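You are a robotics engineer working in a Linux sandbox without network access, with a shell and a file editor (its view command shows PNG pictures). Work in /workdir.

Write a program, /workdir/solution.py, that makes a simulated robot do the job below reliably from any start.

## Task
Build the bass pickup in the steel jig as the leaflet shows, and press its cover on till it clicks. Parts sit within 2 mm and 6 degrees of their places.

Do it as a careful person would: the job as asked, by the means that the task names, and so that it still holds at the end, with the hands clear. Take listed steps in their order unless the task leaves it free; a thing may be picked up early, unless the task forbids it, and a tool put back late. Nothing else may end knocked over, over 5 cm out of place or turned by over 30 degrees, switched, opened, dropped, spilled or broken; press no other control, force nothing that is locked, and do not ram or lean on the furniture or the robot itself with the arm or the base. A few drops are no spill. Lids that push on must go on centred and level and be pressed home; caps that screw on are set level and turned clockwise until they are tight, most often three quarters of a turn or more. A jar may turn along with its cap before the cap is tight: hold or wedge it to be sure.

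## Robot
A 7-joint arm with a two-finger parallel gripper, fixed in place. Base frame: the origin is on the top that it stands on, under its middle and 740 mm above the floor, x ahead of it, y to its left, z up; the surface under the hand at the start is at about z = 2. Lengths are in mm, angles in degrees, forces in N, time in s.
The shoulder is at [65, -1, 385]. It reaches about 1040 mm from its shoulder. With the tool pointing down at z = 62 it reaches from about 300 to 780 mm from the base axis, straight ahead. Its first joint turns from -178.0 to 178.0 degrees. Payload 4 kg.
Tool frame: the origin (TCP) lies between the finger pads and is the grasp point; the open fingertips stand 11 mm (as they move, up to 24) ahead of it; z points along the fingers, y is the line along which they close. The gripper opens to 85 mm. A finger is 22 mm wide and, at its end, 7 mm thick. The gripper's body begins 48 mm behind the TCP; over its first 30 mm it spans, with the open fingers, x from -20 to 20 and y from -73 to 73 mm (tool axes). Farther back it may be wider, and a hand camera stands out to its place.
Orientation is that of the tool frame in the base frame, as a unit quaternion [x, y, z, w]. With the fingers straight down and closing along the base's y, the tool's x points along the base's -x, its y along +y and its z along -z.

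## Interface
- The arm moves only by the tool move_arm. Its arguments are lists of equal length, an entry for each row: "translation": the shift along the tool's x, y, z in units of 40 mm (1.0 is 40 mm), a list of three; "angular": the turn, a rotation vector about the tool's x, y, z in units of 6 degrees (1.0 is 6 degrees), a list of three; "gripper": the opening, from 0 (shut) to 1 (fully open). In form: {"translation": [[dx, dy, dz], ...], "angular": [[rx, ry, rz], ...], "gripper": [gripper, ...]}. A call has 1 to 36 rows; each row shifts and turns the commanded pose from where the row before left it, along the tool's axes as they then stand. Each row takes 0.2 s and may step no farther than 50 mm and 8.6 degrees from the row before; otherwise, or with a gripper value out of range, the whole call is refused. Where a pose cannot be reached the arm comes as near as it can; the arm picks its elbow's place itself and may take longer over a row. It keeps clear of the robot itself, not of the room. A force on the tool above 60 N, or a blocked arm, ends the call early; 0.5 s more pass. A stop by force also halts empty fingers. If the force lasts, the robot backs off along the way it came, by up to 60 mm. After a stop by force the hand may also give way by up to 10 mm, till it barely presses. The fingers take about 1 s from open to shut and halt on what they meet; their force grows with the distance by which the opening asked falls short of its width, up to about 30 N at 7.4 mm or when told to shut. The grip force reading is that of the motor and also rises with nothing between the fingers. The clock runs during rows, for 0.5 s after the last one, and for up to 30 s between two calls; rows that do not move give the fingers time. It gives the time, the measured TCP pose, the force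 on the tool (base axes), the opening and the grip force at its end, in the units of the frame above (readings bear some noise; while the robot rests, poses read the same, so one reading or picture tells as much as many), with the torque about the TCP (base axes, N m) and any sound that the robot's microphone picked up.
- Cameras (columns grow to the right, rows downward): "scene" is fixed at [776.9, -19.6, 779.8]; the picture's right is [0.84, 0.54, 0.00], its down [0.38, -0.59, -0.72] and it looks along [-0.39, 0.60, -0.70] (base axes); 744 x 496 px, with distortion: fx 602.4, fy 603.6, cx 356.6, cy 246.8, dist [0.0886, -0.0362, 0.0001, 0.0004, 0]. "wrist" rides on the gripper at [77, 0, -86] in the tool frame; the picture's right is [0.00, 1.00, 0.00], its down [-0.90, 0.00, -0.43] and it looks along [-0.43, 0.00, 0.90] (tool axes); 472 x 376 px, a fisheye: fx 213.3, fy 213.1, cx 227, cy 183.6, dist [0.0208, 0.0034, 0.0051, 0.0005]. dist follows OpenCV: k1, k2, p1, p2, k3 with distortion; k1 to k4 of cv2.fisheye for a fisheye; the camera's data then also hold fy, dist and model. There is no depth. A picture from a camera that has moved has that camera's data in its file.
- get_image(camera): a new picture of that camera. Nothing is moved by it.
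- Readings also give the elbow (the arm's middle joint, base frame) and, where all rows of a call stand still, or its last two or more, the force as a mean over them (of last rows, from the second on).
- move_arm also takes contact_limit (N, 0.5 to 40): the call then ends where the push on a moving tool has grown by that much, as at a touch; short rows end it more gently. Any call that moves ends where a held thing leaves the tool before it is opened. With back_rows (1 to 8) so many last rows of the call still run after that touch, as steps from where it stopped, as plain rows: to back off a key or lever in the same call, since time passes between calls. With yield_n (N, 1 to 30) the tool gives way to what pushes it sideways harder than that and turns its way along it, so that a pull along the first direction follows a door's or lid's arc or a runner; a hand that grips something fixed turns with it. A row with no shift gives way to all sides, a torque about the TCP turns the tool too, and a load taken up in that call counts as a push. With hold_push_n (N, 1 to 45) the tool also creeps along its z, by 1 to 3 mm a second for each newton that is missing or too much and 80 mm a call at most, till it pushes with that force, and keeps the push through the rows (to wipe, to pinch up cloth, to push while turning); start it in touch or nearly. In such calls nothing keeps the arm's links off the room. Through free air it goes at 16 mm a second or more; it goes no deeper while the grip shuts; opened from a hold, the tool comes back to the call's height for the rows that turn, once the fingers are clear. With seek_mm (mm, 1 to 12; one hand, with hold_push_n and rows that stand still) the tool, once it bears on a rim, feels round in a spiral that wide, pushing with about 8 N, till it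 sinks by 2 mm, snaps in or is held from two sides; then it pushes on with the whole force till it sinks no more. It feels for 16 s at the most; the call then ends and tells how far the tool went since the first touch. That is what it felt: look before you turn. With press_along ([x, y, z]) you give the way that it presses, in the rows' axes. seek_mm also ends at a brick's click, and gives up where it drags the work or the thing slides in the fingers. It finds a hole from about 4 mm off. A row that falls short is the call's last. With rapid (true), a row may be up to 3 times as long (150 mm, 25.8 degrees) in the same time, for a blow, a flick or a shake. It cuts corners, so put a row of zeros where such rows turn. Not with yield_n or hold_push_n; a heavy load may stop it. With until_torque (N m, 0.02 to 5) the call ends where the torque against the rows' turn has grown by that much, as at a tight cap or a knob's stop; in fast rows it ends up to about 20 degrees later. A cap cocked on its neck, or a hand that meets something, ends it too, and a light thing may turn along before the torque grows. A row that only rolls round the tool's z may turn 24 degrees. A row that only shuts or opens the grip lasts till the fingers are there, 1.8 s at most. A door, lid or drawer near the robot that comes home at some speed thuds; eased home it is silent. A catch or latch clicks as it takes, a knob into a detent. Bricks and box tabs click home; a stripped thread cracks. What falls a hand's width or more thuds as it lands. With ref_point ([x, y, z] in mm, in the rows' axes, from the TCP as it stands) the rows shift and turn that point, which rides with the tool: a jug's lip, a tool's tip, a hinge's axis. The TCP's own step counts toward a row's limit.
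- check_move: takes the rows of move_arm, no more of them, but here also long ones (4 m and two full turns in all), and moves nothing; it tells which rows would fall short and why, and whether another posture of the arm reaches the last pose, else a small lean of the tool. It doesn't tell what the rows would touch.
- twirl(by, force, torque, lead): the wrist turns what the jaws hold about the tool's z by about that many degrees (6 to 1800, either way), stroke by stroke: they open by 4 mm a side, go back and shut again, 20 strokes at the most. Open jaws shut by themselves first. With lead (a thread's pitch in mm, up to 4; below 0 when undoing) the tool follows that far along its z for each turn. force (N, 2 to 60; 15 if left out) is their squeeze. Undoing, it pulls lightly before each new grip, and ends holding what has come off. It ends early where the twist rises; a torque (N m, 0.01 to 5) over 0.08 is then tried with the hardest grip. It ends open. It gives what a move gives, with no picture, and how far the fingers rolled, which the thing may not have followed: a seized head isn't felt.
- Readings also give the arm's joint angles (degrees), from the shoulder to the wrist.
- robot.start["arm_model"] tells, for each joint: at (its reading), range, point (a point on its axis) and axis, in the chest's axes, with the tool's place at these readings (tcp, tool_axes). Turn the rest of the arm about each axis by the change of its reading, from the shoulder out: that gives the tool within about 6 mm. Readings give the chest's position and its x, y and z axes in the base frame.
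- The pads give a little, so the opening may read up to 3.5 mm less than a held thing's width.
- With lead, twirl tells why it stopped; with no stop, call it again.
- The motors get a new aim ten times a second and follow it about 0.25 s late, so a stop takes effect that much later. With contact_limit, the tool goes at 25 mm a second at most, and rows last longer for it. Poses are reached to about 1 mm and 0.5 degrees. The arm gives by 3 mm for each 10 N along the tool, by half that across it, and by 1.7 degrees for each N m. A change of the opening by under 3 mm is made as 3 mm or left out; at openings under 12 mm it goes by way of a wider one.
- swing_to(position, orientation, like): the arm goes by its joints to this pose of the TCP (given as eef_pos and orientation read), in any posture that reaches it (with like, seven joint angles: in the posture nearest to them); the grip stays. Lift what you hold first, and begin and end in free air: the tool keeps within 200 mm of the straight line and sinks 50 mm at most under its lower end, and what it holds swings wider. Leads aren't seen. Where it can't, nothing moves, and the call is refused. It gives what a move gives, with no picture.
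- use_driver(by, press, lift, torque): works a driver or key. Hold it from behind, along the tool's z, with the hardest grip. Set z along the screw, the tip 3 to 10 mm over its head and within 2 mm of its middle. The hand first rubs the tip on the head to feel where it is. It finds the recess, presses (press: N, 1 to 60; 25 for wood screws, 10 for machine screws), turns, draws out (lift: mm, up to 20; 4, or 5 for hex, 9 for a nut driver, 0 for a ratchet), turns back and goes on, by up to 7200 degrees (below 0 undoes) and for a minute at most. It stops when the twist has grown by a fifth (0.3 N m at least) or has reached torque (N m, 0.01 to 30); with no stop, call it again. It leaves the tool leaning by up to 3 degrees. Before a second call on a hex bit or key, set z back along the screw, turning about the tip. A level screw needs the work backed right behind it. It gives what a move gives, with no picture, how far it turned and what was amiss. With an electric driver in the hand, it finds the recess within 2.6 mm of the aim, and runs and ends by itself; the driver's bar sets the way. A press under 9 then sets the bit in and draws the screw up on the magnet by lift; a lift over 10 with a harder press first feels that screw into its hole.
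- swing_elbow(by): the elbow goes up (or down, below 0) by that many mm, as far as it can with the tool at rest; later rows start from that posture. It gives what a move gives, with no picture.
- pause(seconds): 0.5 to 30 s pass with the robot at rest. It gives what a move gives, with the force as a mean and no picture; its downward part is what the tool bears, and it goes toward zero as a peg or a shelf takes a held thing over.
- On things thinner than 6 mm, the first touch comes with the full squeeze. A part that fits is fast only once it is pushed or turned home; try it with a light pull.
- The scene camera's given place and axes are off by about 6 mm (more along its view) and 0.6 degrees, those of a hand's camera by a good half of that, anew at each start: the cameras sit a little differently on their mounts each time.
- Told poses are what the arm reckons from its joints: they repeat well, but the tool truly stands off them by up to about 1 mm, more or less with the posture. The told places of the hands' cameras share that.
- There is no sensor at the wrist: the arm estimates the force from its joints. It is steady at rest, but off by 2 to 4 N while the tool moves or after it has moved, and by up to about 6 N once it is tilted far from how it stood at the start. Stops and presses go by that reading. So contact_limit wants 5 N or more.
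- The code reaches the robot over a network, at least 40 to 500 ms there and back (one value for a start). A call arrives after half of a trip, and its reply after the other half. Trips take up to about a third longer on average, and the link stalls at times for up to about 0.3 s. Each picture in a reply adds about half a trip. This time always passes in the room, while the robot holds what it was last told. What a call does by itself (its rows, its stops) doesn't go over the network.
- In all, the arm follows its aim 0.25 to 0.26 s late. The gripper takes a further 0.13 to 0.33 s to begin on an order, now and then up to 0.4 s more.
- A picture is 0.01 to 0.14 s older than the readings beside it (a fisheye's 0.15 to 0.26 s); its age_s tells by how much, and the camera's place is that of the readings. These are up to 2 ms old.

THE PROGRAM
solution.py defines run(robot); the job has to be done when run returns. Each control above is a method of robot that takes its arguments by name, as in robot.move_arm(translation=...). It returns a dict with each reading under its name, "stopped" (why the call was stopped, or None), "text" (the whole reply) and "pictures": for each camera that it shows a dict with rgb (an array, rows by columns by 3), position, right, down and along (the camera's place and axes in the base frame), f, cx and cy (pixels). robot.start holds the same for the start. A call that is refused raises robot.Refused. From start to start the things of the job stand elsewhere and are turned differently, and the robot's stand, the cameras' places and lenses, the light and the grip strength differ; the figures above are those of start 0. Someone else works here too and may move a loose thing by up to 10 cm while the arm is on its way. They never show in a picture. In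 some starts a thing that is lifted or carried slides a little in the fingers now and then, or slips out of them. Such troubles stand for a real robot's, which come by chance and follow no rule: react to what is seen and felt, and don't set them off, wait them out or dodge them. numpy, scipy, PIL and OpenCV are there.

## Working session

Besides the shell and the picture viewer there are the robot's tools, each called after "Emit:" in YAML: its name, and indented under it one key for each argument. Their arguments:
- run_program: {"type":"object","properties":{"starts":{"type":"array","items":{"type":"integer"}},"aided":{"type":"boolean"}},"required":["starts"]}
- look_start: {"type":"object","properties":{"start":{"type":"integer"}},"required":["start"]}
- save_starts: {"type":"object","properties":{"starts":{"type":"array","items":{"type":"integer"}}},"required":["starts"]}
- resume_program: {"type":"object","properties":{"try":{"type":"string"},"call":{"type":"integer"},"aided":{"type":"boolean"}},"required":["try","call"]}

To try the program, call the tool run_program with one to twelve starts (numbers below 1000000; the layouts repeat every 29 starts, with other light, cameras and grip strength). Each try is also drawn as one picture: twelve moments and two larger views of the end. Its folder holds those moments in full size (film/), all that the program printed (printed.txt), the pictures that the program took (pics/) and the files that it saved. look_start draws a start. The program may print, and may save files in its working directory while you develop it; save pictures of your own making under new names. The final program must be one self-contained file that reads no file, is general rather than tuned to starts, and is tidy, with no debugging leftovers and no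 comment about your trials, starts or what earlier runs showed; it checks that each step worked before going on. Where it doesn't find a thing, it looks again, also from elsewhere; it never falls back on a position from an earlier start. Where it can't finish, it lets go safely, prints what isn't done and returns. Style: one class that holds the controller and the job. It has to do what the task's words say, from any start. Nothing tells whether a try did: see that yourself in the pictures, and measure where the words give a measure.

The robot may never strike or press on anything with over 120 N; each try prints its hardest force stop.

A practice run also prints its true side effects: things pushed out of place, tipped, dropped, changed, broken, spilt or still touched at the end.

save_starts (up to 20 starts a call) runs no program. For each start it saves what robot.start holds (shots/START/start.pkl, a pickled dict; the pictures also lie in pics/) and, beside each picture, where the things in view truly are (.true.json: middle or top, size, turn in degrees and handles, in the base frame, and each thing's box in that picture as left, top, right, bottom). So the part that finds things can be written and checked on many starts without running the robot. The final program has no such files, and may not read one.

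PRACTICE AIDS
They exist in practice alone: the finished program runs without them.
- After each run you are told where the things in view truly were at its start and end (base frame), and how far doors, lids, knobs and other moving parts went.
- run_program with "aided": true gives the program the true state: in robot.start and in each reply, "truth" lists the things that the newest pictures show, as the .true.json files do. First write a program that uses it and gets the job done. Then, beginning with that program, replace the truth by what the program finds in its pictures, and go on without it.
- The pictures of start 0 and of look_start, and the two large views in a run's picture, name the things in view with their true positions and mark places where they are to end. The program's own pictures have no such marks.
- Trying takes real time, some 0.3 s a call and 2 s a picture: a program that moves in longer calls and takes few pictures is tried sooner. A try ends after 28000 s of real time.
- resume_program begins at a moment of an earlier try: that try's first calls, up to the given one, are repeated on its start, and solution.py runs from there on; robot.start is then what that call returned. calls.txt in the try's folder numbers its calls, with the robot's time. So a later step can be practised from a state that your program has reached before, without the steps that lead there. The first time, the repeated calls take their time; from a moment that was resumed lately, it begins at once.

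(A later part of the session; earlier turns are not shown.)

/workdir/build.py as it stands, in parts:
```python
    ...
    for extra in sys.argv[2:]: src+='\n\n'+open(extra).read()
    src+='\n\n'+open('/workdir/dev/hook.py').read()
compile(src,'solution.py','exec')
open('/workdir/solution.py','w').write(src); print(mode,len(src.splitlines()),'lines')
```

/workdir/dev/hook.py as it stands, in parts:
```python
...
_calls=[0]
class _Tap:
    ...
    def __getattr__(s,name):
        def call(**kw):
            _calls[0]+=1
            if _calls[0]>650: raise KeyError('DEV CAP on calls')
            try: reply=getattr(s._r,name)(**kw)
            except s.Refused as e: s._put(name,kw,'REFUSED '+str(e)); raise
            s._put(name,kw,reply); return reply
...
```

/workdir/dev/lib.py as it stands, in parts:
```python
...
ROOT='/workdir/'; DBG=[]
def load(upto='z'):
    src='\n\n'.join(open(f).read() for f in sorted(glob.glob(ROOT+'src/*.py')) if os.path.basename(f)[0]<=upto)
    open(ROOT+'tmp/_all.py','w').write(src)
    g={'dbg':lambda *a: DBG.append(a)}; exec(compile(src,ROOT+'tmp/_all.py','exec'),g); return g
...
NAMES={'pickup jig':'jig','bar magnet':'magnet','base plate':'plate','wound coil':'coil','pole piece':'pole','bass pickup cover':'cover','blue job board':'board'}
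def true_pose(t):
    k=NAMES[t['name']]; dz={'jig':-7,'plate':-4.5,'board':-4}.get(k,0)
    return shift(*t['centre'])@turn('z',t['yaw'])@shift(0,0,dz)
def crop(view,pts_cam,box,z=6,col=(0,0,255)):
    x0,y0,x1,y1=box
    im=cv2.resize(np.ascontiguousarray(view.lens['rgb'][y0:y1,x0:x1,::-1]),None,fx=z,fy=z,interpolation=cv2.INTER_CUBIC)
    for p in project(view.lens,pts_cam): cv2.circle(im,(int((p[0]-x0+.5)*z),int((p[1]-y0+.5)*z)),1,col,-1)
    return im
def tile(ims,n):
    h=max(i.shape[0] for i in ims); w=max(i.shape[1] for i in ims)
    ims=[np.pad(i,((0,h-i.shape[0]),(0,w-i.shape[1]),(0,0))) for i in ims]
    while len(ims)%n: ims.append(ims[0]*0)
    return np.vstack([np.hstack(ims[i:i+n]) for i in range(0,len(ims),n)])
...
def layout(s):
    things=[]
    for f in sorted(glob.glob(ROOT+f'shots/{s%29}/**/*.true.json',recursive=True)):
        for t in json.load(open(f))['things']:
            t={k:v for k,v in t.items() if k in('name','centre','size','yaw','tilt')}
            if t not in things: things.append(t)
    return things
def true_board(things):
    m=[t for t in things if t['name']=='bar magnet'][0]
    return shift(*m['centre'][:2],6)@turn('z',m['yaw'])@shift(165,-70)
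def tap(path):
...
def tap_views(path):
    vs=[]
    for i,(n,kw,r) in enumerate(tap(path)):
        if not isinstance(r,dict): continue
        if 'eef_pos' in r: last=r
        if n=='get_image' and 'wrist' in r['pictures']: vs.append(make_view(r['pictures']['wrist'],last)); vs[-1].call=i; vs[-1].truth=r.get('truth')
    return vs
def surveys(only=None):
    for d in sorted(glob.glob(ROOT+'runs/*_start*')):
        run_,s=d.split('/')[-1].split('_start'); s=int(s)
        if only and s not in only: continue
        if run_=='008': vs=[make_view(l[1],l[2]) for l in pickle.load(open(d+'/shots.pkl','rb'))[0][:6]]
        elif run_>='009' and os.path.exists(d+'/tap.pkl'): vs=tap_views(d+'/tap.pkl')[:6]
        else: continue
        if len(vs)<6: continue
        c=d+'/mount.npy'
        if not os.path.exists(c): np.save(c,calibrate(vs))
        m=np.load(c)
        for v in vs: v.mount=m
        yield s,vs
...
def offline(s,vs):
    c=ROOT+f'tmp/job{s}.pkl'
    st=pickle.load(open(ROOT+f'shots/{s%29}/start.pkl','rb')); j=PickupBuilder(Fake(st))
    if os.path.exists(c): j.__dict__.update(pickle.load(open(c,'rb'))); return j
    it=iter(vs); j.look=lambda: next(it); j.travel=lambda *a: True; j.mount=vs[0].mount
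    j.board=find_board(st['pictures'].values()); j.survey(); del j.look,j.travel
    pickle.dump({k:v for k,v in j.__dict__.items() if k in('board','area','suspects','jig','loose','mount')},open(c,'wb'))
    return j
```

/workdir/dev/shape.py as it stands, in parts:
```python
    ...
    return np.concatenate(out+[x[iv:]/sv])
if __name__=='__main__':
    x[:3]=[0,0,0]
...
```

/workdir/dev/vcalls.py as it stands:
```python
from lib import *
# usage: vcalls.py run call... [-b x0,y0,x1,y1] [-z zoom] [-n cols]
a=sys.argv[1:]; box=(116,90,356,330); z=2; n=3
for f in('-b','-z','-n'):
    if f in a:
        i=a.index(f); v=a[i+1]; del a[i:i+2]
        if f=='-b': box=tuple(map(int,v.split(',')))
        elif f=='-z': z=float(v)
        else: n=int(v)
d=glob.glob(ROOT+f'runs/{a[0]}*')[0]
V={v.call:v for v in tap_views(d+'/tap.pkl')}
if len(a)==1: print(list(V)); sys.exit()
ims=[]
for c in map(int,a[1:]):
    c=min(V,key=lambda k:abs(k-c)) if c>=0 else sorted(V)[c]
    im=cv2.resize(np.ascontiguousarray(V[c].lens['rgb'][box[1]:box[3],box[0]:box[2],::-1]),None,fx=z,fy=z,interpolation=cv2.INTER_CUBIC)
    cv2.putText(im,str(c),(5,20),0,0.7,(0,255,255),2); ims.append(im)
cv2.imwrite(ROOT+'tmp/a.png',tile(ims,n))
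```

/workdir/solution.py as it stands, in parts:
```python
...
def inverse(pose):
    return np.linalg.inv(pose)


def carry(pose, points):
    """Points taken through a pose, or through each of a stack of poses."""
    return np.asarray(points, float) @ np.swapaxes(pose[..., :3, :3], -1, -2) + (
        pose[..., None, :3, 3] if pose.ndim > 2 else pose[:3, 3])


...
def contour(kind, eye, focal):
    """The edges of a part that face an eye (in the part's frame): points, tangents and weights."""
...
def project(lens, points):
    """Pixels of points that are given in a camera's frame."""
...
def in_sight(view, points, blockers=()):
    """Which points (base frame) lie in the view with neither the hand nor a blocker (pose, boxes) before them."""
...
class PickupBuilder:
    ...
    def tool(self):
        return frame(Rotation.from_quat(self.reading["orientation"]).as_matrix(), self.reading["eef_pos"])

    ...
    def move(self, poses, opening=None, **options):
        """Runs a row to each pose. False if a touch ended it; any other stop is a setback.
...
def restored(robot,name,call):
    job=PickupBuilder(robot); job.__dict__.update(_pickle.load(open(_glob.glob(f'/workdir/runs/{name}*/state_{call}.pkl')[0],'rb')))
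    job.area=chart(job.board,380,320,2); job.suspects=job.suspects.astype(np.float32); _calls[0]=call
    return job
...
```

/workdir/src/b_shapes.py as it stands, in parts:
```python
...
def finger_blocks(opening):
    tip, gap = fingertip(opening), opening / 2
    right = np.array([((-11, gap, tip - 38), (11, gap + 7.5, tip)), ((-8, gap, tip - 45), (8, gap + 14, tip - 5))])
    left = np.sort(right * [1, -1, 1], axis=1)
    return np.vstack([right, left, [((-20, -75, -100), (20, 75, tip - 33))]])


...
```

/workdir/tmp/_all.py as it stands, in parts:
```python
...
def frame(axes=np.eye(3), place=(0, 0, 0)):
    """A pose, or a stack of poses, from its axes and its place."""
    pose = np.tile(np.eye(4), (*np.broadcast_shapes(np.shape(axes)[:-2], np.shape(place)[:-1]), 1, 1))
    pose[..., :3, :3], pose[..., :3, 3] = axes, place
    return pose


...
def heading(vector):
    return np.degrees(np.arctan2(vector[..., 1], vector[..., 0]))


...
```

```bash
cd /workdir && python - <<'E'
p='dev/hook.py'; s=open(p).read()
s=s.replace("            _calls[0]+=1\n","            _calls[0]+=1\n            if _calls[0]>650: raise KeyError('DEV CAP on calls')\n")
open(p,'w').write(s)
E
grep -n "SETBACK" -B6 -A3 runs/013_start30/dbg.txt | cut -c1-230 | head -48; du -sh runs/013_start30; cd dev; python vcalls.py 013_start44 50 56 58 61 71 74 -b 126,90,336,300 -z 2.2
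```

```text
1245-955   move 8 [239.67 616.28  36.99] [ 0.32 -0.17  0.08  0.15  0.01  0.11] [71 69 -5 57  7 53 12] 1658.3 61.6 [-2.0, -0.3, 1.1]   
1246-956   move 1 [239.62 616.37  36.96] [ 0.42 -0.01 -0.44  0.1   0.01  0.08] [71 69 -5 57  7 53 12] 1660.3 48.4 [-2.1, -0.3, 1.1]   
1247-957   move 5 [239.61 616.5   62.09] [ 0.2  -0.11 -0.01  0.07  0.01  0.05] [71 66 -6 58  7 55 12] 1662.0 48.4 [-0.6, -1.9, 0.4]   
1248-957  park [239.91 615.89  36.59] (array([ 0., -0.,  0.]), np.float64(89.95434233867896)) 0.0
1249-958   move 5 [239.91 615.89  56.59] [ 0.4  -0.81  0.69 -0.08  0.08 -0.13] [71 67 -6 59  7 54 12] 1663.9 48.4 [-3.4, -1.3, -0.2]   
1250-959   move 14 [239.91 615.89  35.59] [  0.61  -0.71 -20.81  -0.08   0.24  -0.05] [71 67 -6 59  7 53 12] 1664.5 31.6 [-3.7, -1.7, -0.3]  stopped in row 1: the held thing left the tool; the commanded pose is now the measured on
1251:959 SETBACK stopped in row 1: the held thing left the tool; the commanded pose is now the measured one
1252-960   move 4 [239.2 616.5  86.4] [-0.3 -0.2 -0.1  0.  -0.  -0. ] [71 64 -6 59  7 56 12] 1666.0 0.0 [-0.9, -2.1, -0.4]   
1253-961   move 13 [249.58 213.36 173.17] [-0.36 -0.18 -0.63 -0.08  0.08 -0.13] [ 39  23 -11 134  11  23  29] 1669.3 85.3 [-0.9, -0.2, -0.3]   
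1254-963   move 5 [379.65 293.26 173.17] [ 0.14  0.85 -0.13 -0.   -0.16 -0.21] [ 34  35 -10 106  10  38  38] 1671.5 60.1 [-1.7, -2.0, 0.5]   
--
1849-1425   move 3 [239.96 616.33  55.08] [ 0.27 -0.06  0.38  0.09  0.26  0.11] [ 69  67 -10  58  12  54   9] 2507.7 61.6 [-0.6, -0.9, 1.3]   
1850-1426   move 8 [240.01 616.33  37.08] [-0.73  0.19 -0.02  0.09  0.26  0.11] [ 69  69 -10  58  12  53   9] 2510.0 61.6 [-1.1, -0.6, 1.6]   
1851-1427   move 1 [240.07 616.11  37.09] [ 0.19 -0.27 -0.32 -0.02 -0.06  0.07] [ 69  69 -10  57  12  53   9] 2512.0 48.4 [-1.5, -1.4, 0.8]   
1852-1428   move 5 [239.99 616.17  62.18] [ 0.23  0.11 -0.52 -0.01 -0.04  0.05] [ 69  67 -10  58  12  55   9] 2513.8 48.4 [0.5, -0.9, -0.9]   
1853-1428  park [240.04 615.43  36.42] (array([ 0., -0.,  0.]), np.float64(89.96261375071977)) 0.0
1854-1429   move 5 [240.04 615.43  56.42] [-0.23 -0.34 -6.68 -0.08  0.08 -0.04] [ 69  66 -10  59  12  55   9] 2515.3 36.8 [-1.1, -0.6, 1.5]  stopped in row 5: the held thing left the tool; the commanded pose is now the measured on
1855:1429 SETBACK stopped in row 5: the held thing left the tool; the commanded pose is now the measured one
1856-1430   move 3 [239.7 615.2  93.1] [-0.1  -0.1   0.2   0.08  0.08  0.  ] [ 68  64 -11  59  12  57   9] 2516.6 0.0 [-0.2, -1.4, -0.1]   
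1857-1431   move 14 [379.76 213.36 173.09] [-0.26 -0.86 -0.81  0.08  0.08 -0.2 ] [ 21  32 -17 116  15  34  41] 2520.2 85.3 [-1.4, -0.6, 3.2]   
1858-1433   move 5 [249.82 293.44 173.09] [-0.34  0.58  0.19 -0.08 -0.24 -0.12] [ 45  29 -15 122  15  30  17] 2522.2 60.3 [0.5, -0.9, 0.8]   
--
3325-2566   move 8 [255.3  616.48  37.1 ] [-0.08 -0.2  -0.    0.27  0.23  0.01] [ 67  70 -11  56  13  54  10] 4570.1 61.6 [-0.4, -0.6, 0.5]   
3326-2567   move 1 [255.24 616.45  37.1 ] [ 0.35  0.56 -0.8  -0.21 -0.08  0.09] [ 68  70 -11  56  13  54   9] 4572.3 48.4 [-1.1, -0.7, 3.0]   
3327-2568   move 5 [255.41 616.56  62.34] [ 0.04 -0.31 -0.16 -0.15 -0.06  0.06] [ 68  67 -11  56  13  56   9] 4574.1 48.4 [0.4, 0.3, 0.2]   
3328-2568  park [255.39 615.99  37.04] (array([ 0., -0.,  0.]), np.float64(89.89817302071621)) 0.0
3329-2569   move 5 [255.39 615.99  57.04] [-0.19 -0.09 -0.26 -0.16  0.32  0.06] [ 67  68 -12  57  13  55  10] 4576.0 48.4 [-0.5, 1.3, 2.1]   
3330-2570   move 15 [255.39 615.99  36.04] [ -0.59  -0.49 -19.76   0.     0.16   0.06] [ 67  68 -12  57  13  55  10] 4576.6 37.2 [-1.4, 0.3, 1.6]  stopped in row 1: the held thing left the tool; the commanded pose is now the measu
3331:2570 SETBACK stopped in row 1: the held thing left the tool; the commanded pose is now the measured one
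3332-2571   move 4 [254.9 615.4  85.8] [ 0.2   0.4  -0.2   0.    0.16  0.  ] [ 67  65 -12  57  13  57  10] 4578.1 0.0 [-0.1, -0.6, 0.5]   
3333-2572   move 13 [249.66 213.66 173.22] [-0.26 -0.26 -0.08 -0.24  0.41  0.06] [ 34  24 -16 134  16  23  24] 4581.5 84.8 [-1.1, 0.4, 1.0]   
3334-2574   move 5 [379.8  293.43 173.24] [-0.73  0.1   0.34  0.24 -0.41  0.06] [ 30  36 -17 106  16  40  32] 4583.6 60.1 [-1.6, 0.9, 1.5]   
--
4579-3536   move 3 [240.39 617.05  54.8 ] [ 0.35 -0.09  0.2  -0.09  0.24 -0.04] [ 68  68 -11  58  13  55   8] 6326.0 61.6 [-0.7, 0.4, 1.5]   
4580-3537   move 8 [240.39 617.05  36.8 ] [-0.26  0.01 -0.4  -0.09  0.24 -0.04] [ 68  69 -11  58  13  53   8] 6328.4 61.6 [-1.3, -0.9, 1.8]   
4581-3538   move 1 [240.39 616.98  36.92] [ 0.42  0.11 -0.78  0.34 -0.4  -0.19] [ 68  70 -12  56  13  55   9] 6330.4 48.4 [-0.8, -0.3, 3.7]   
4582-3539   move 5 [240.42 617.1   62.16] [ 0.19 -0.72 -0.05  0.24 -0.28 -0.13] [ 68  67 -12  57  13  57   9] 6332.1 48.4 [-1.2, 0.1, 2.4]   
4583-3539  park [240.43 616.61  37.01] (array([ 0., -0.,  0.]), np.float64(89.92429050324424)) 0.0
4584-3540   move 5 [240.43 616.61  57.01] [ 0.39 -0.14 -0.29 -0.24  0.08 -0.08] [ 68  67 -11  58  13  54   8] 6334.3 37.7 [-1.2, 1.0, 1.3]  stopped in row 5: the held thing left the tool; the commanded pose is now the measured one
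4585:3540 SETBACK stopped in row 5: the held thing left the tool; the commanded pose is now the measured one
300M	runs/013_start30
```

View /workdir/tmp/a.png

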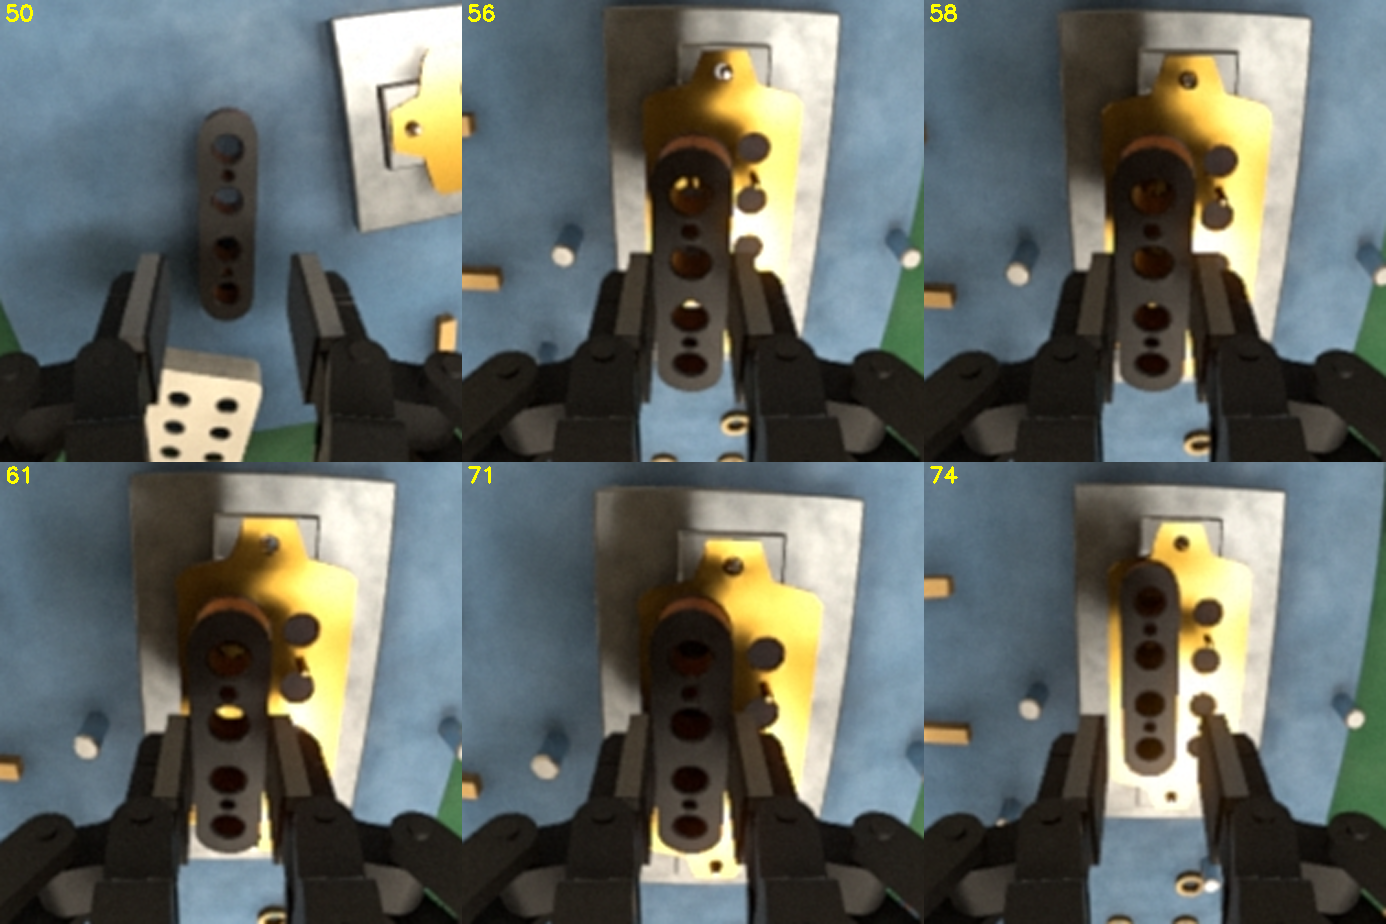

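```bash
cd /workdir && rm -rf runs/013_start30/pics runs/013_start30/state_[0-9][0-9][0-9][0-9].pkl && python - <<'E'
import pickle
src=open('runs/013_start30/tap.pkl','rb'); out=open('tmp/tap.tmp','wb')
for i in range(240): pickle.dump(pickle.load(src),out)
out.close()
import shutil; shutil.move('tmp/tap.tmp','runs/013_start30/tap.pkl')
E
cat > dev/replay.py <<'E'
# replays a try with its own solution.py; beliefs[call] = state just before the call that follows each picture
from lib import *
import copy,re
def beliefs(name,upto=10**9):
    d=glob.glob(ROOT+f'runs/{name}*')[0]; c=d+'/beliefs.pkl'
    if os.path.exists(c): return d,pickle.load(open(c,'rb'))
    T=tap(d+'/tap.pkl'); src=open(d+'/solution.py').read(); g={}; exec(src,g); g['dbg']=lambda *a:None; g['print']=lambda *a,**k:None
    B={}; jobs=[]; init=g['PickupBuilder'].__init__
    def init2(s,r): jobs.append(s); init(s,r)
    g['PickupBuilder'].__init__=init2
    class R:
        start=T[0][2]; i=0; Refused=KeyError
        def __getattr__(s,n):
            def call(**kw):
                if T[s.i][0]=='get_image':
                    j=jobs[-1]; B[s.i]=copy.deepcopy({k:getattr(j,k) for k in('mount','jig','built','held','loose','board')})
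                s.i+=1
                if s.i>=len(T) or T[s.i][0]!=n: raise StopIteration
                return T[s.i][2]
            return call
    try: g['_run'](R())
    except StopIteration: pass
    pickle.dump(B,open(c,'wb')); return d,B
def outline(v,look,pose):
    tc=inverse(v.tool@v.mount)@pose; p,t,w=contour(look,inverse(tc)[:3,3],v.lens['f']); return carry(tc,p[in_sight(v,carry(pose,p))])
def overlay(v,b,box,z):
    x0,y0,x1,y1=box; im=crop(v,np.zeros((0,3))+[0,0,1],box,z)
    items=[(k,b['jig']@s,(0,255,0)) for k,s in b['built']]+[(p.look,p.pose,(255,255,0)) for p in b['loose']]
    if b['held']: items.append((b['held'].look,v.tool@b['held'].hold,(0,0,255)))
    for k,p,c in items:
        for q in project(v.lens,outline(v,k,p)): cv2.circle(im,(int((q[0]-x0+.5)*z),int((q[1]-y0+.5)*z)),1,c,-1)
    cv2.putText(im,str(v.call),(5,20),0,0.7,(0,255,255),2); return im
if __name__=='__main__':
    a=sys.argv[1:]; box=(136,90,326,300); z=2.4; n=3
    for f in('-b','-z','-n'):
        if f in a:
            i=a.index(f); v=a[i+1]; del a[i:i+2]
            if f=='-b': box=tuple(map(int,v.split(',')))
            elif f=='-z': z=float(v)
            else: n=int(v)
    d,B=beliefs(a[0]); V={v.call:v for v in tap_views(d+'/tap.pkl')}; ims=[]
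    for c in map(int,a[1:]):
        c=min(B,key=lambda k:abs(k-c)); V[c].mount=B[c]['mount']; V[c].margin=0.3; ims.append(overlay(V[c],B[c],box,z))
    cv2.imwrite(ROOT+'tmp/a.png',tile(ims,n))
E
cd dev; grep -E "^(4[0-9]|[5-7][0-9]) " ../runs/013_start44/dbg.txt | grep -E " jig | move " | cut -c1-150 | sed -n 8,50p;  python replay.py 013_start44 48 58 71 -z 2.5
```

```text
48  jig 0.52 [-0.01 -0.33  0.16 -0.02 -0.04  0.09]
49   move 14 [367.01 652.31  86.79] [-0.24 -0.04  0.17 -0.05 -0.27  0.07] [ 66  76  -2  29   8  72 -80] 76.2 33.9 [-0.2, -1.1, 0.5]   
51   move 4 [368.75 650.01  54.63] [-0.15  0.01  0.94  0.08 -0.22  0.19] [ 61  76  -6  36   4  63 -76] 78.9 33.9 [0.0, -1.6, -0.5]   
52   move 6 [368.94 650.95  41.17] [ 0.16 -0.04  0.57  0.08 -0.22  0.19] [ 61  78  -6  35   4  63 -76] 80.7 33.9 [-0.5, -1.1, 0.5]   
53   move 1 [368.99 650.97  41.  ] [ 0.11 -0.03  0.4   0.06 -0.15  0.13] [ 61  78  -6  35   4  63 -76] 82.2 21.2 [-0.9, -1.1, 0.4]   
54   move 5 [369.02 650.98  65.88] [-0.23 -0.03 -0.72  0.04 -0.11  0.09] [ 61  75  -6  35   4  64 -76] 83.8 21.2 [-0.3, -1.6, -1.7]   
55   move 18 [383.46 530.26  89.75] [ 0.45 -0.16 -0.84 -0.    0.09  0.17] [ 46  64 -26  65  28  56  14] 88.8 21.2 [0.1, -1.2, -0.5]   
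56  jig 0.77 [-0.36  0.04 -0.43 -0.01  0.02  0.09]
57   move 3 [383.47 530.41  78.89] [ 0.49  0.13 -0.1   0.03 -0.28  0.01] [ 46  64 -25  66  28  53  13] 90.3 21.2 [0.1, -0.9, -0.6]   
58  jig 0.78 [-0.24 -0.24 -0.44 -0.02  0.02 -0.03]
59   move 1 [383.89 529.85  76.62] [-0.04  0.41 -0.38 -0.33 -0.12  0.03] [ 46  64 -26  67  29  52  14] 91.4 21.2 [0.0, -1.0, -0.5]   
60   move 14 [383.92 529.93  60.62] [  0.73   0.3  -10.46  -0.25  -0.36   0.03] [ 46  65 -25  67  29  52  14] 93.9 21.2 [-1.0, -2.1, 0.3]  stopped in 
62   move 2 [384.12 529.88  78.14] [ 0.65  0.39 -1.04 -0.13  0.29 -0.14] [ 45  64 -26  67  28  52  15] 95.2 20.9 [-1.4, -0.8, -2.2]   
63  jig 0.75 [ 0.63 -0.36 -0.03  0.06  0.   -0.01]
64   move 1 [384.48 530.32  76.54] [-0.05  0.12 -1.26 -0.23 -0.3  -0.17] [ 45  64 -26  68  29  51  14] 96.3 20.9 [1.1, -2.2, -0.5]   
65   move 14 [384.49 530.39  60.54] [  0.83   0.   -11.73   0.09   0.03   0.  ] [ 45  64 -26  68  28  50  15] 98.6 20.9 [-1.4, -1.6, 0.0]  stopped in 
67   move 2 [384.68 530.16  77.99] [-0.24  0.31 -0.43  0.14  0.03 -0.26] [ 44  64 -27  68  28  50  16] 99.9 20.9 [-0.6, -0.5, -1.7]   
68  jig 0.78 [-0.22 -0.02 -0.13  0.06  0.01 -0.02]
69   move 1 [384.72 530.9   76.44] [ 0.34  0.18 -0.54 -0.3   0.06  0.04] [ 44  64 -26  69  28  49  15] 101.0 20.9 [-1.1, -2.2, -0.4]   
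70   move 14 [384.72 530.98  60.44] [ 2.23 -0.12 -4.11  0.19  0.22 -0.11] [ 44  65 -26  69  28  48  15] 104.7 20.9 [0.0, 1.7, 0.7]  stopped in row 14:
72   move 1 [384.73 530.98  64.7 ] [-0.38 -0.04 -0.03  0.03 -0.27 -0.03] [ 44  65 -26  69  29  48  15] 106.2 26.1 [-0.3, -0.2, -0.6]   
73   move 5 [385.03 530.87 104.7 ] [ 0.36  0.17 -0.48 -0.14 -0.03 -0.03] [ 44  61 -27  68  27  52  16] 107.8 26.1 [0.7, -1.4, -1.8]   
74  jig 0.7 [-0.8   0.22  0.01  0.03 -0.    0.06]
75   move 5 [499.87 628.94  84.49] [-0.89  0.11  1.47  0.44 -0.35 -0.08] [ 39  79 -36  36  22  57  36] 109.8 26.1 [-0.4, -1.5, 0.0]   
78   move 3 [498.39 628.69  55.52] [-0.78 -0.04  1.02  0.24  0.21  0.08] [ 48  77   0  38 -19  53  52] 113.9 26.1 [0.0, -0.8, 1.8]   
79   move 7 [497.56 628.67  39.54] [ 0.19 -0.34  0.45  0.24  0.21  0.08] [ 48  78   0  37 -19  52  52] 116.0 26.1 [-0.3, -1.7, 1.2]   
```

View /workdir/tmp/a.png

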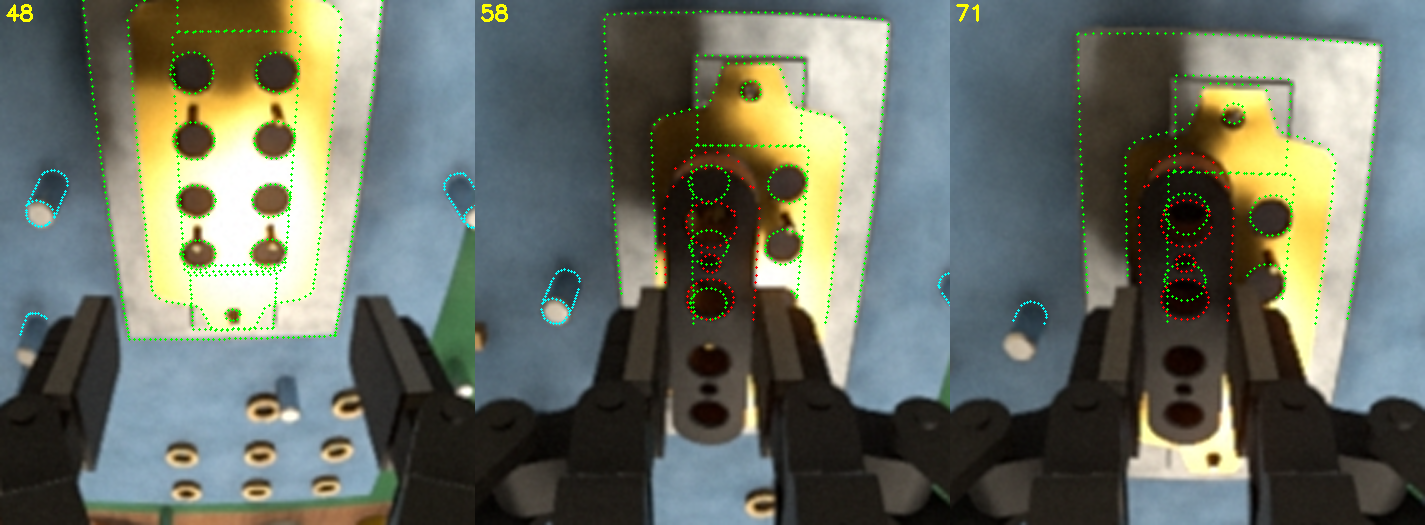

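```bash
cd /workdir/dev && cat > vtruth.py <<'E'
from replay import *
np.set_printoptions(precision=1,suppress=True,linewidth=200)
d,B=beliefs(sys.argv[1]); V={v.call:v for v in tap_views(d+'/tap.pkl')}
lo,hi=map(int,sys.argv[2:4])
for c in B:
    if not lo<=c<=hi: continue
    b,v=B[c],V[c]
    items=[(k,b['jig']@s) for k,s in b['built'] if k in('jig','plate')]+([(b['held'].kind,v.tool@b['held'].hold)] if b['held'] else [])
    out=[]
    for k,p in items:
        ts=[t for t in v.truth or [] if NAMES.get(t['name'])==k]
        if ts:
            t=min(ts,key=lambda t:np.linalg.norm(true_pose(t)[:3,3]-p[:3,3])); out.append('%s %s true %s y%.1f/%s t%s'%(k,p[:3,3],true_pose(t)[:3,3],heading(p[:,0]),t['yaw'],t.get('tilt')))
    print(c,' | '.join(out))
E
python vtruth.py 013_start44 20 75; python - <<'E'
import sys; sys.path.insert(0,'/workdir/dev')
from lib import *
T=tap(ROOT+'runs/013_start44/tap.pkl')
print([t for t in T[74][2]['truth'] if 'coil' in t['name']])
print(T[70][2]['text'][:700])
E
```

```text
24 jig [394.8 528.9  16.2] true [395. 530.  16.] y90.1/90.0 t0 | magnet [394.  529.1  44.2] true [394. 530.  45.] y90.3/90.0 t0
26 jig [394.8 529.5  16.4] true [395. 530.  16.] y90.2/90.0 t0 | magnet [394.1 528.7  33.3] true [394. 530.  35.] y90.0/90.0 t1
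29 jig [394.8 529.5  16.4] true [395. 530.  16.] y90.2/90.0 t0 | magnet [395.1 529.9  27.5] true [395. 530.  29.] y90.5/91.0 t1
32 jig [394.5 529.6  16.3] true [395. 530.  16.] y90.2/90.0 t0
34 jig [394.5 529.6  16.3] true [395. 530.  16.] y90.2/90.0 t0
40 jig [394.6 529.6  16.3] true [395. 530.  16.] y90.2/90.0 t0 | plate [393.7 529.1  50.2] true [395.  529.   51.5] y90.7/91.0 t1
42 jig [394.1 529.6  17.1] true [395. 530.  16.] y90.0/90.0 t0 | plate [394.9 529.7  40.6] true [396.  530.   41.5] y90.1/90.0 t1
45 jig [394.1 529.6  17.1] true [395. 530.  16.] y90.0/90.0 t0 | plate [394.3 530.   29.5] true [395.  530.   30.5] y90.1/90.0 t0
48 jig [394.5 529.6  17.2] true [395. 530.  16.] y90.1/90.0 t0 | plate [394.3 530.4  30.4] true [395.  530.   29.5] y90.0/90.0 t0
50 jig [394.5 529.6  17.2] true [395. 530.  16.] y90.1/90.0 t0 | plate [394.3 530.4  30.4] true [395.  530.   29.5] y90.0/90.0 t0
56 jig [394.4 529.3  16.8] true [395. 530.  16.] y90.2/90.0 t0 | plate [394.3 530.1  30. ] true [395.  530.   29.5] y90.1/90.0 t0 | coil [383.3 529.8  65.7] true [384. 531.  67.] y-89.9/90.0 t5
58 jig [394.7 529.   16.3] true [395. 530.  16.] y90.2/90.0 t0 | plate [394.5 529.8  29.6] true [395.  530.   29.5] y90.1/90.0 t0 | coil [383.5 530.4  54.4] true [384. 532.  55.] y-90.5/90.0 t5
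61 jig [394.7 529.   16.3] true [395. 530.  16.] y90.2/90.0 t0 | plate [394.5 529.8  29.6] true [395.  530.   29.5] y90.1/90.0 t0 | coil [383.9 530.1  46.5] true [385. 532.  47.] y-90.3/90.0 t5
63 jig [395.  529.7  16.3] true [395. 530.  16.] y90.2/90.0 t0 | plate [394.9 530.5  29.5] true [395.  530.   29.5] y90.1/90.0 t0 | coil [384.1 530.2  54.7] true [385. 532.  55.] y-89.8/91.0 t5
66 jig [395.  529.7  16.3] true [395. 530.  16.] y90.2/90.0 t0 | plate [394.9 530.5  29.5] true [395.  530.   29.5] y90.1/90.0 t0 | coil [384.  530.6  47.8] true [385. 532.  48.] y-90.1/91.0 t6
68 jig [395.  529.5  16.2] true [395. 530.  16.] y90.2/90.0 t0 | plate [394.9 530.3  29.4] true [395.  530.   29.5] y90.0/90.0 t0 | coil [384.4 529.9  53.9] true [385. 532.  54.] y-89.5/91.0 t6
71 jig [395.  529.5  16.2] true [395. 530.  16.] y90.2/90.0 t0 | plate [394.9 530.3  29.4] true [395.  529.   29.5] y90.0/90.0 t0 | coil [384.  533.6  40.4] true [385. 535.  41.] y-89.6/91.0 t6
74 jig [394.8 528.7  16.2] true [395. 530.  16.] y90.2/90.0 t0 | plate [394.7 529.5  29.4] true [395.  529.   29.5] y90.1/90.0 t0
[{'name': 'wound coil', 'centre': [497.0, 631.0, 12.0], 'size': [83.0, 21.0, 13.0], 'yaw': -89.0, 'tilt': 90, 'foot_top_z': [2.0, 23.0]}, {'name': 'wound coil', 'centre': [385.0, 536.0, 37.0], 'size': [83.0, 21.0, 13.0], 'yaw': 91.0, 'tilt': 0, 'foot_top_z': [30.0, 43.0]}]
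clock: 104.7
eef_pos: [384.6, 532.9, 64.7]
orientation: [0.701, 0.712, 0.023, -0.031]
wrist_force: [0.0, 1.7, 0.7]
moment: [0.13, 0.0, -0.03]
grip_width: 20.9
grasp_force: 32.3
joint angles: [44.6, 65.4, -26.7, 69.0, 28.8, 48.4, 15.6]
elbow: [336.0, 264.0, 562.1]
joints allow a turn about the tool's z of: [240.0, -180.0]
chest position: [-0.1, -0.1, 385.0]
chest axes: [[1.0, 0.0, 0.0], [0.0, 1.0, 0.0], [0.0, 0.0, 1.0]]
stopped in row 14: the force on the tool changed by as much as was asked; the commanded pose now lies on the row's line, as far along as the tool got
```

```bash
cd /workdir && python - <<'E'
p='src/b_shapes.py'; s=open(p).read()
s=s.replace('''((-8, gap, tip - 45), (8, gap + 14, tip - 5))])''','''((-8, gap + 2, tip - 45), (8, gap + 14, tip - 5)),
                      ((-20, gap + 1, -100), (20, 75, tip - 33))])''')
s=s.replace('''[((-20, -75, -100), (20, 75, tip - 33))]])''','''[((-20, -75, -100), (20, 75, -38))]])''')
open(p,'w').write(s)
E
cd dev; cat > t8.py <<'E'
from replay import *
ims=[]
for name,c in(('013_start44',58),('013_start44',110),('013_start30',75)):
    d=glob.glob(ROOT+f'runs/{name}*')[0]
    d,B=beliefs(name); V={v.call:v for v in tap_views(d+'/tap.pkl')}; v=V[c]; v.mount=B[c]['mount']; v.margin=0.3
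    v.lens=dict(v.lens,rgb=np.clip(255*(v.lens['rgb']/130.)**0.8,0,255).astype(np.uint8))
    b=dict(B[c],built=[],loose=[]); ims.append(overlay(v,b,(190,135,275,295),5.5))
cv2.imwrite(ROOT+'tmp/a.png',tile(ims,3))
E
python t8.py
```

```text
(no output)
```

View /workdir/tmp/a.png

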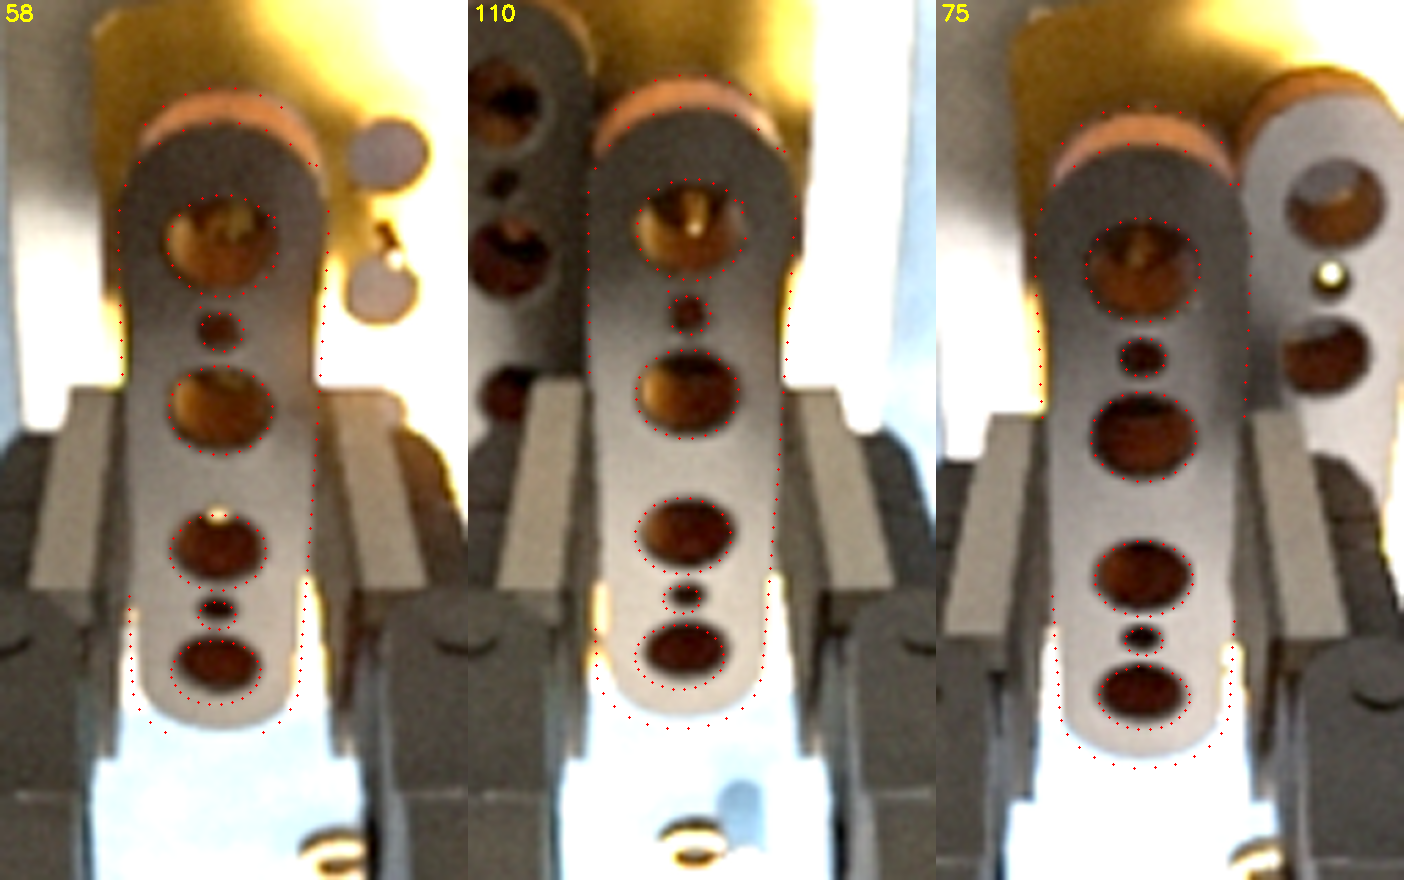

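```bash
cd /workdir/dev; cat > t9.py <<'E'
from replay import *
ims=[]
d,B=beliefs('013_start44'); V={v.call:v for v in tap_views(d+'/tap.pkl')}
lying=[p for p in B[50]['loose'] if p.look=='lying coil'][0].pose
for c in (77,8,10,12,14,16):
    v=V[c]; v.mount=B[77]['mount']; px=project(v.lens,carry(inverse(v.tool@v.mount),lying[:3,3])).astype(int)
    r=75 if c==77 else 45
    im=np.pad(v.lens['rgb'],((100,100),(100,100),(0,0)))[px[1]+100-r:px[1]+100+r,px[0]+100-r:px[0]+100+r,::-1]
    if im.size: ims.append(cv2.resize(np.clip(255*(im/180.)**0.8,0,255).astype(np.uint8),(450,450),interpolation=cv2.INTER_CUBIC))
cv2.imwrite(ROOT+'tmp/a.png',tile(ims,3))
E
python t9.py
```

```text
(no output)
```

View /workdir/tmp/a.png

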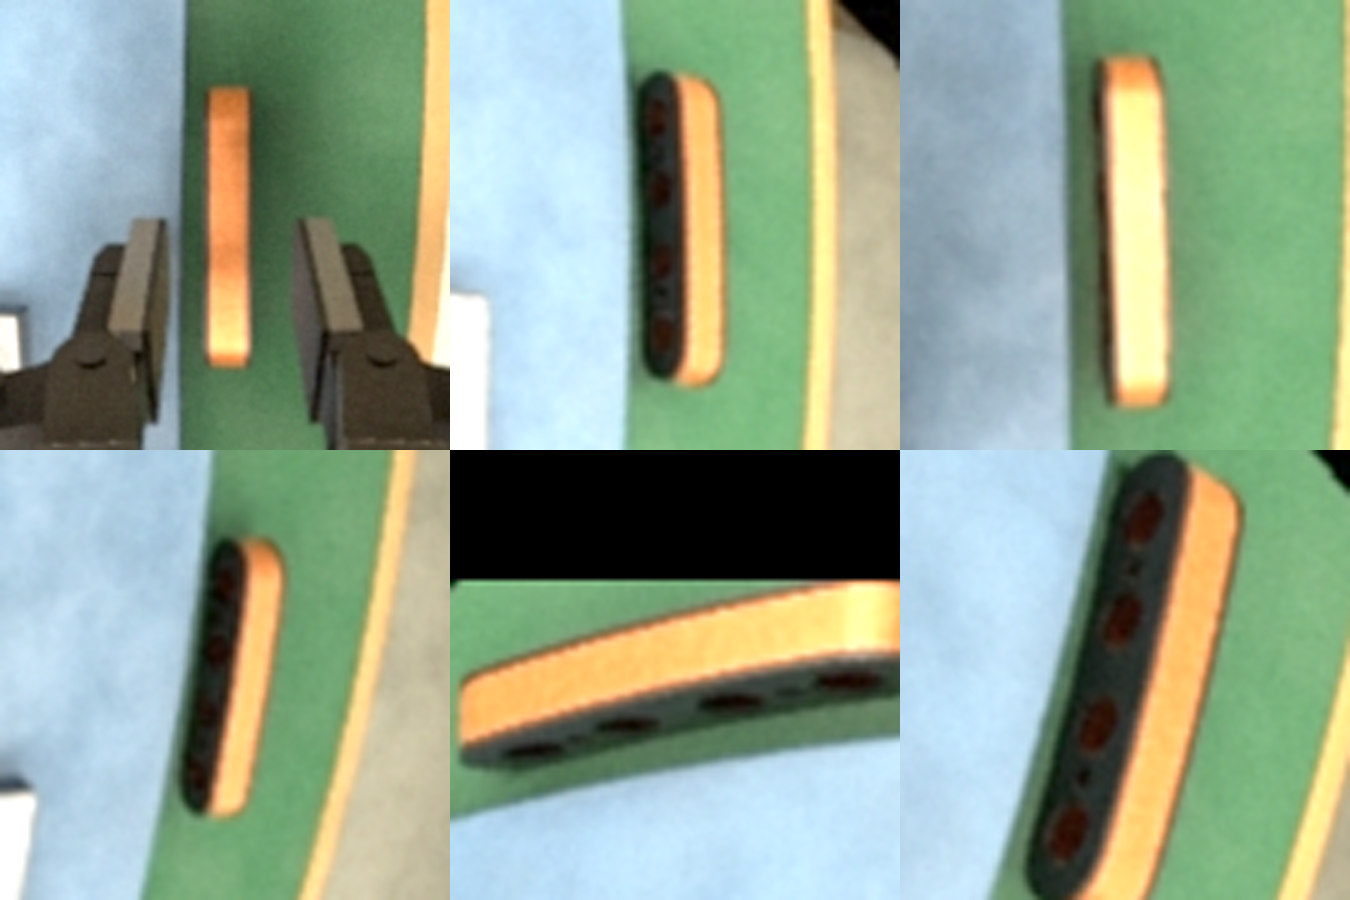

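```bash
cd /workdir/dev; cat > t10.py <<'E'
from replay import *
np.set_printoptions(precision=2,suppress=True,linewidth=200)
d,B=beliefs('013_start44'); T=tap(d+'/tap.pkl')
lying=[p for p in B[77]['loose'] if p.look=='lying coil'][0].pose
print('lying z axis',lying[:3,2],'x axis',lying[:3,0])
def pose(r): return frame(Rotation.from_quat(r['orientation']).as_matrix(),r['eef_pos'])
hold=inverse(pose(T[80][2]))@lying
for c in (80,82,83): print(c,(pose(T[c][2])@hold)[:3,2],T[c][2]['grip_width'])
print([t for t in T[102][2]['truth'] if 'coil' in t['name']])
for s in (7,15): print(s,[t for t in layout(s) if 'coil' in t['name']],true_board(layout(s))[:3,3])
E
python t10.py
```

```text
lying z axis [ 1.    0.02 -0.05] x axis [-0.02  1.   -0.01]
80 [ 1.    0.02 -0.05] 13.3
82 [ 0.65 -0.37 -0.67] 13.3
83 [ 0.65 -0.37 -0.67] 13.3
[{'name': 'wound coil', 'centre': [343.0, 389.0, 17.0], 'size': [83.0, 21.0, 13.0], 'yaw': -122.0, 'tilt': 180, 'foot_top_z': [10.0, 23.0]}, {'name': 'wound coil', 'centre': [385.0, 536.0, 37.0], 'size': [83.0, 21.0, 13.0], 'yaw': 91.0, 'tilt': 0, 'foot_top_z': [30.0, 43.0]}]
7 [{'name': 'wound coil', 'centre': [446.0, 643.0, 12.0], 'size': [83.0, 21.0, 13.0], 'yaw': 90.0, 'tilt': 90}, {'name': 'wound coil', 'centre': [188.0, 571.0, 14.0], 'size': [83.0, 21.0, 13.0], 'yaw': 105.0, 'tilt': 18}] [315. 430.   6.]
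15 [{'name': 'wound coil', 'centre': [497.0, 631.0, 12.0], 'size': [83.0, 21.0, 13.0], 'yaw': -89.0, 'tilt': 90}, {'name': 'wound coil', 'centre': [369.0, 653.0, 17.0], 'size': [83.0, 21.0, 13.0], 'yaw': -12.0, 'tilt': 0}] [365. 530.   6.]
```

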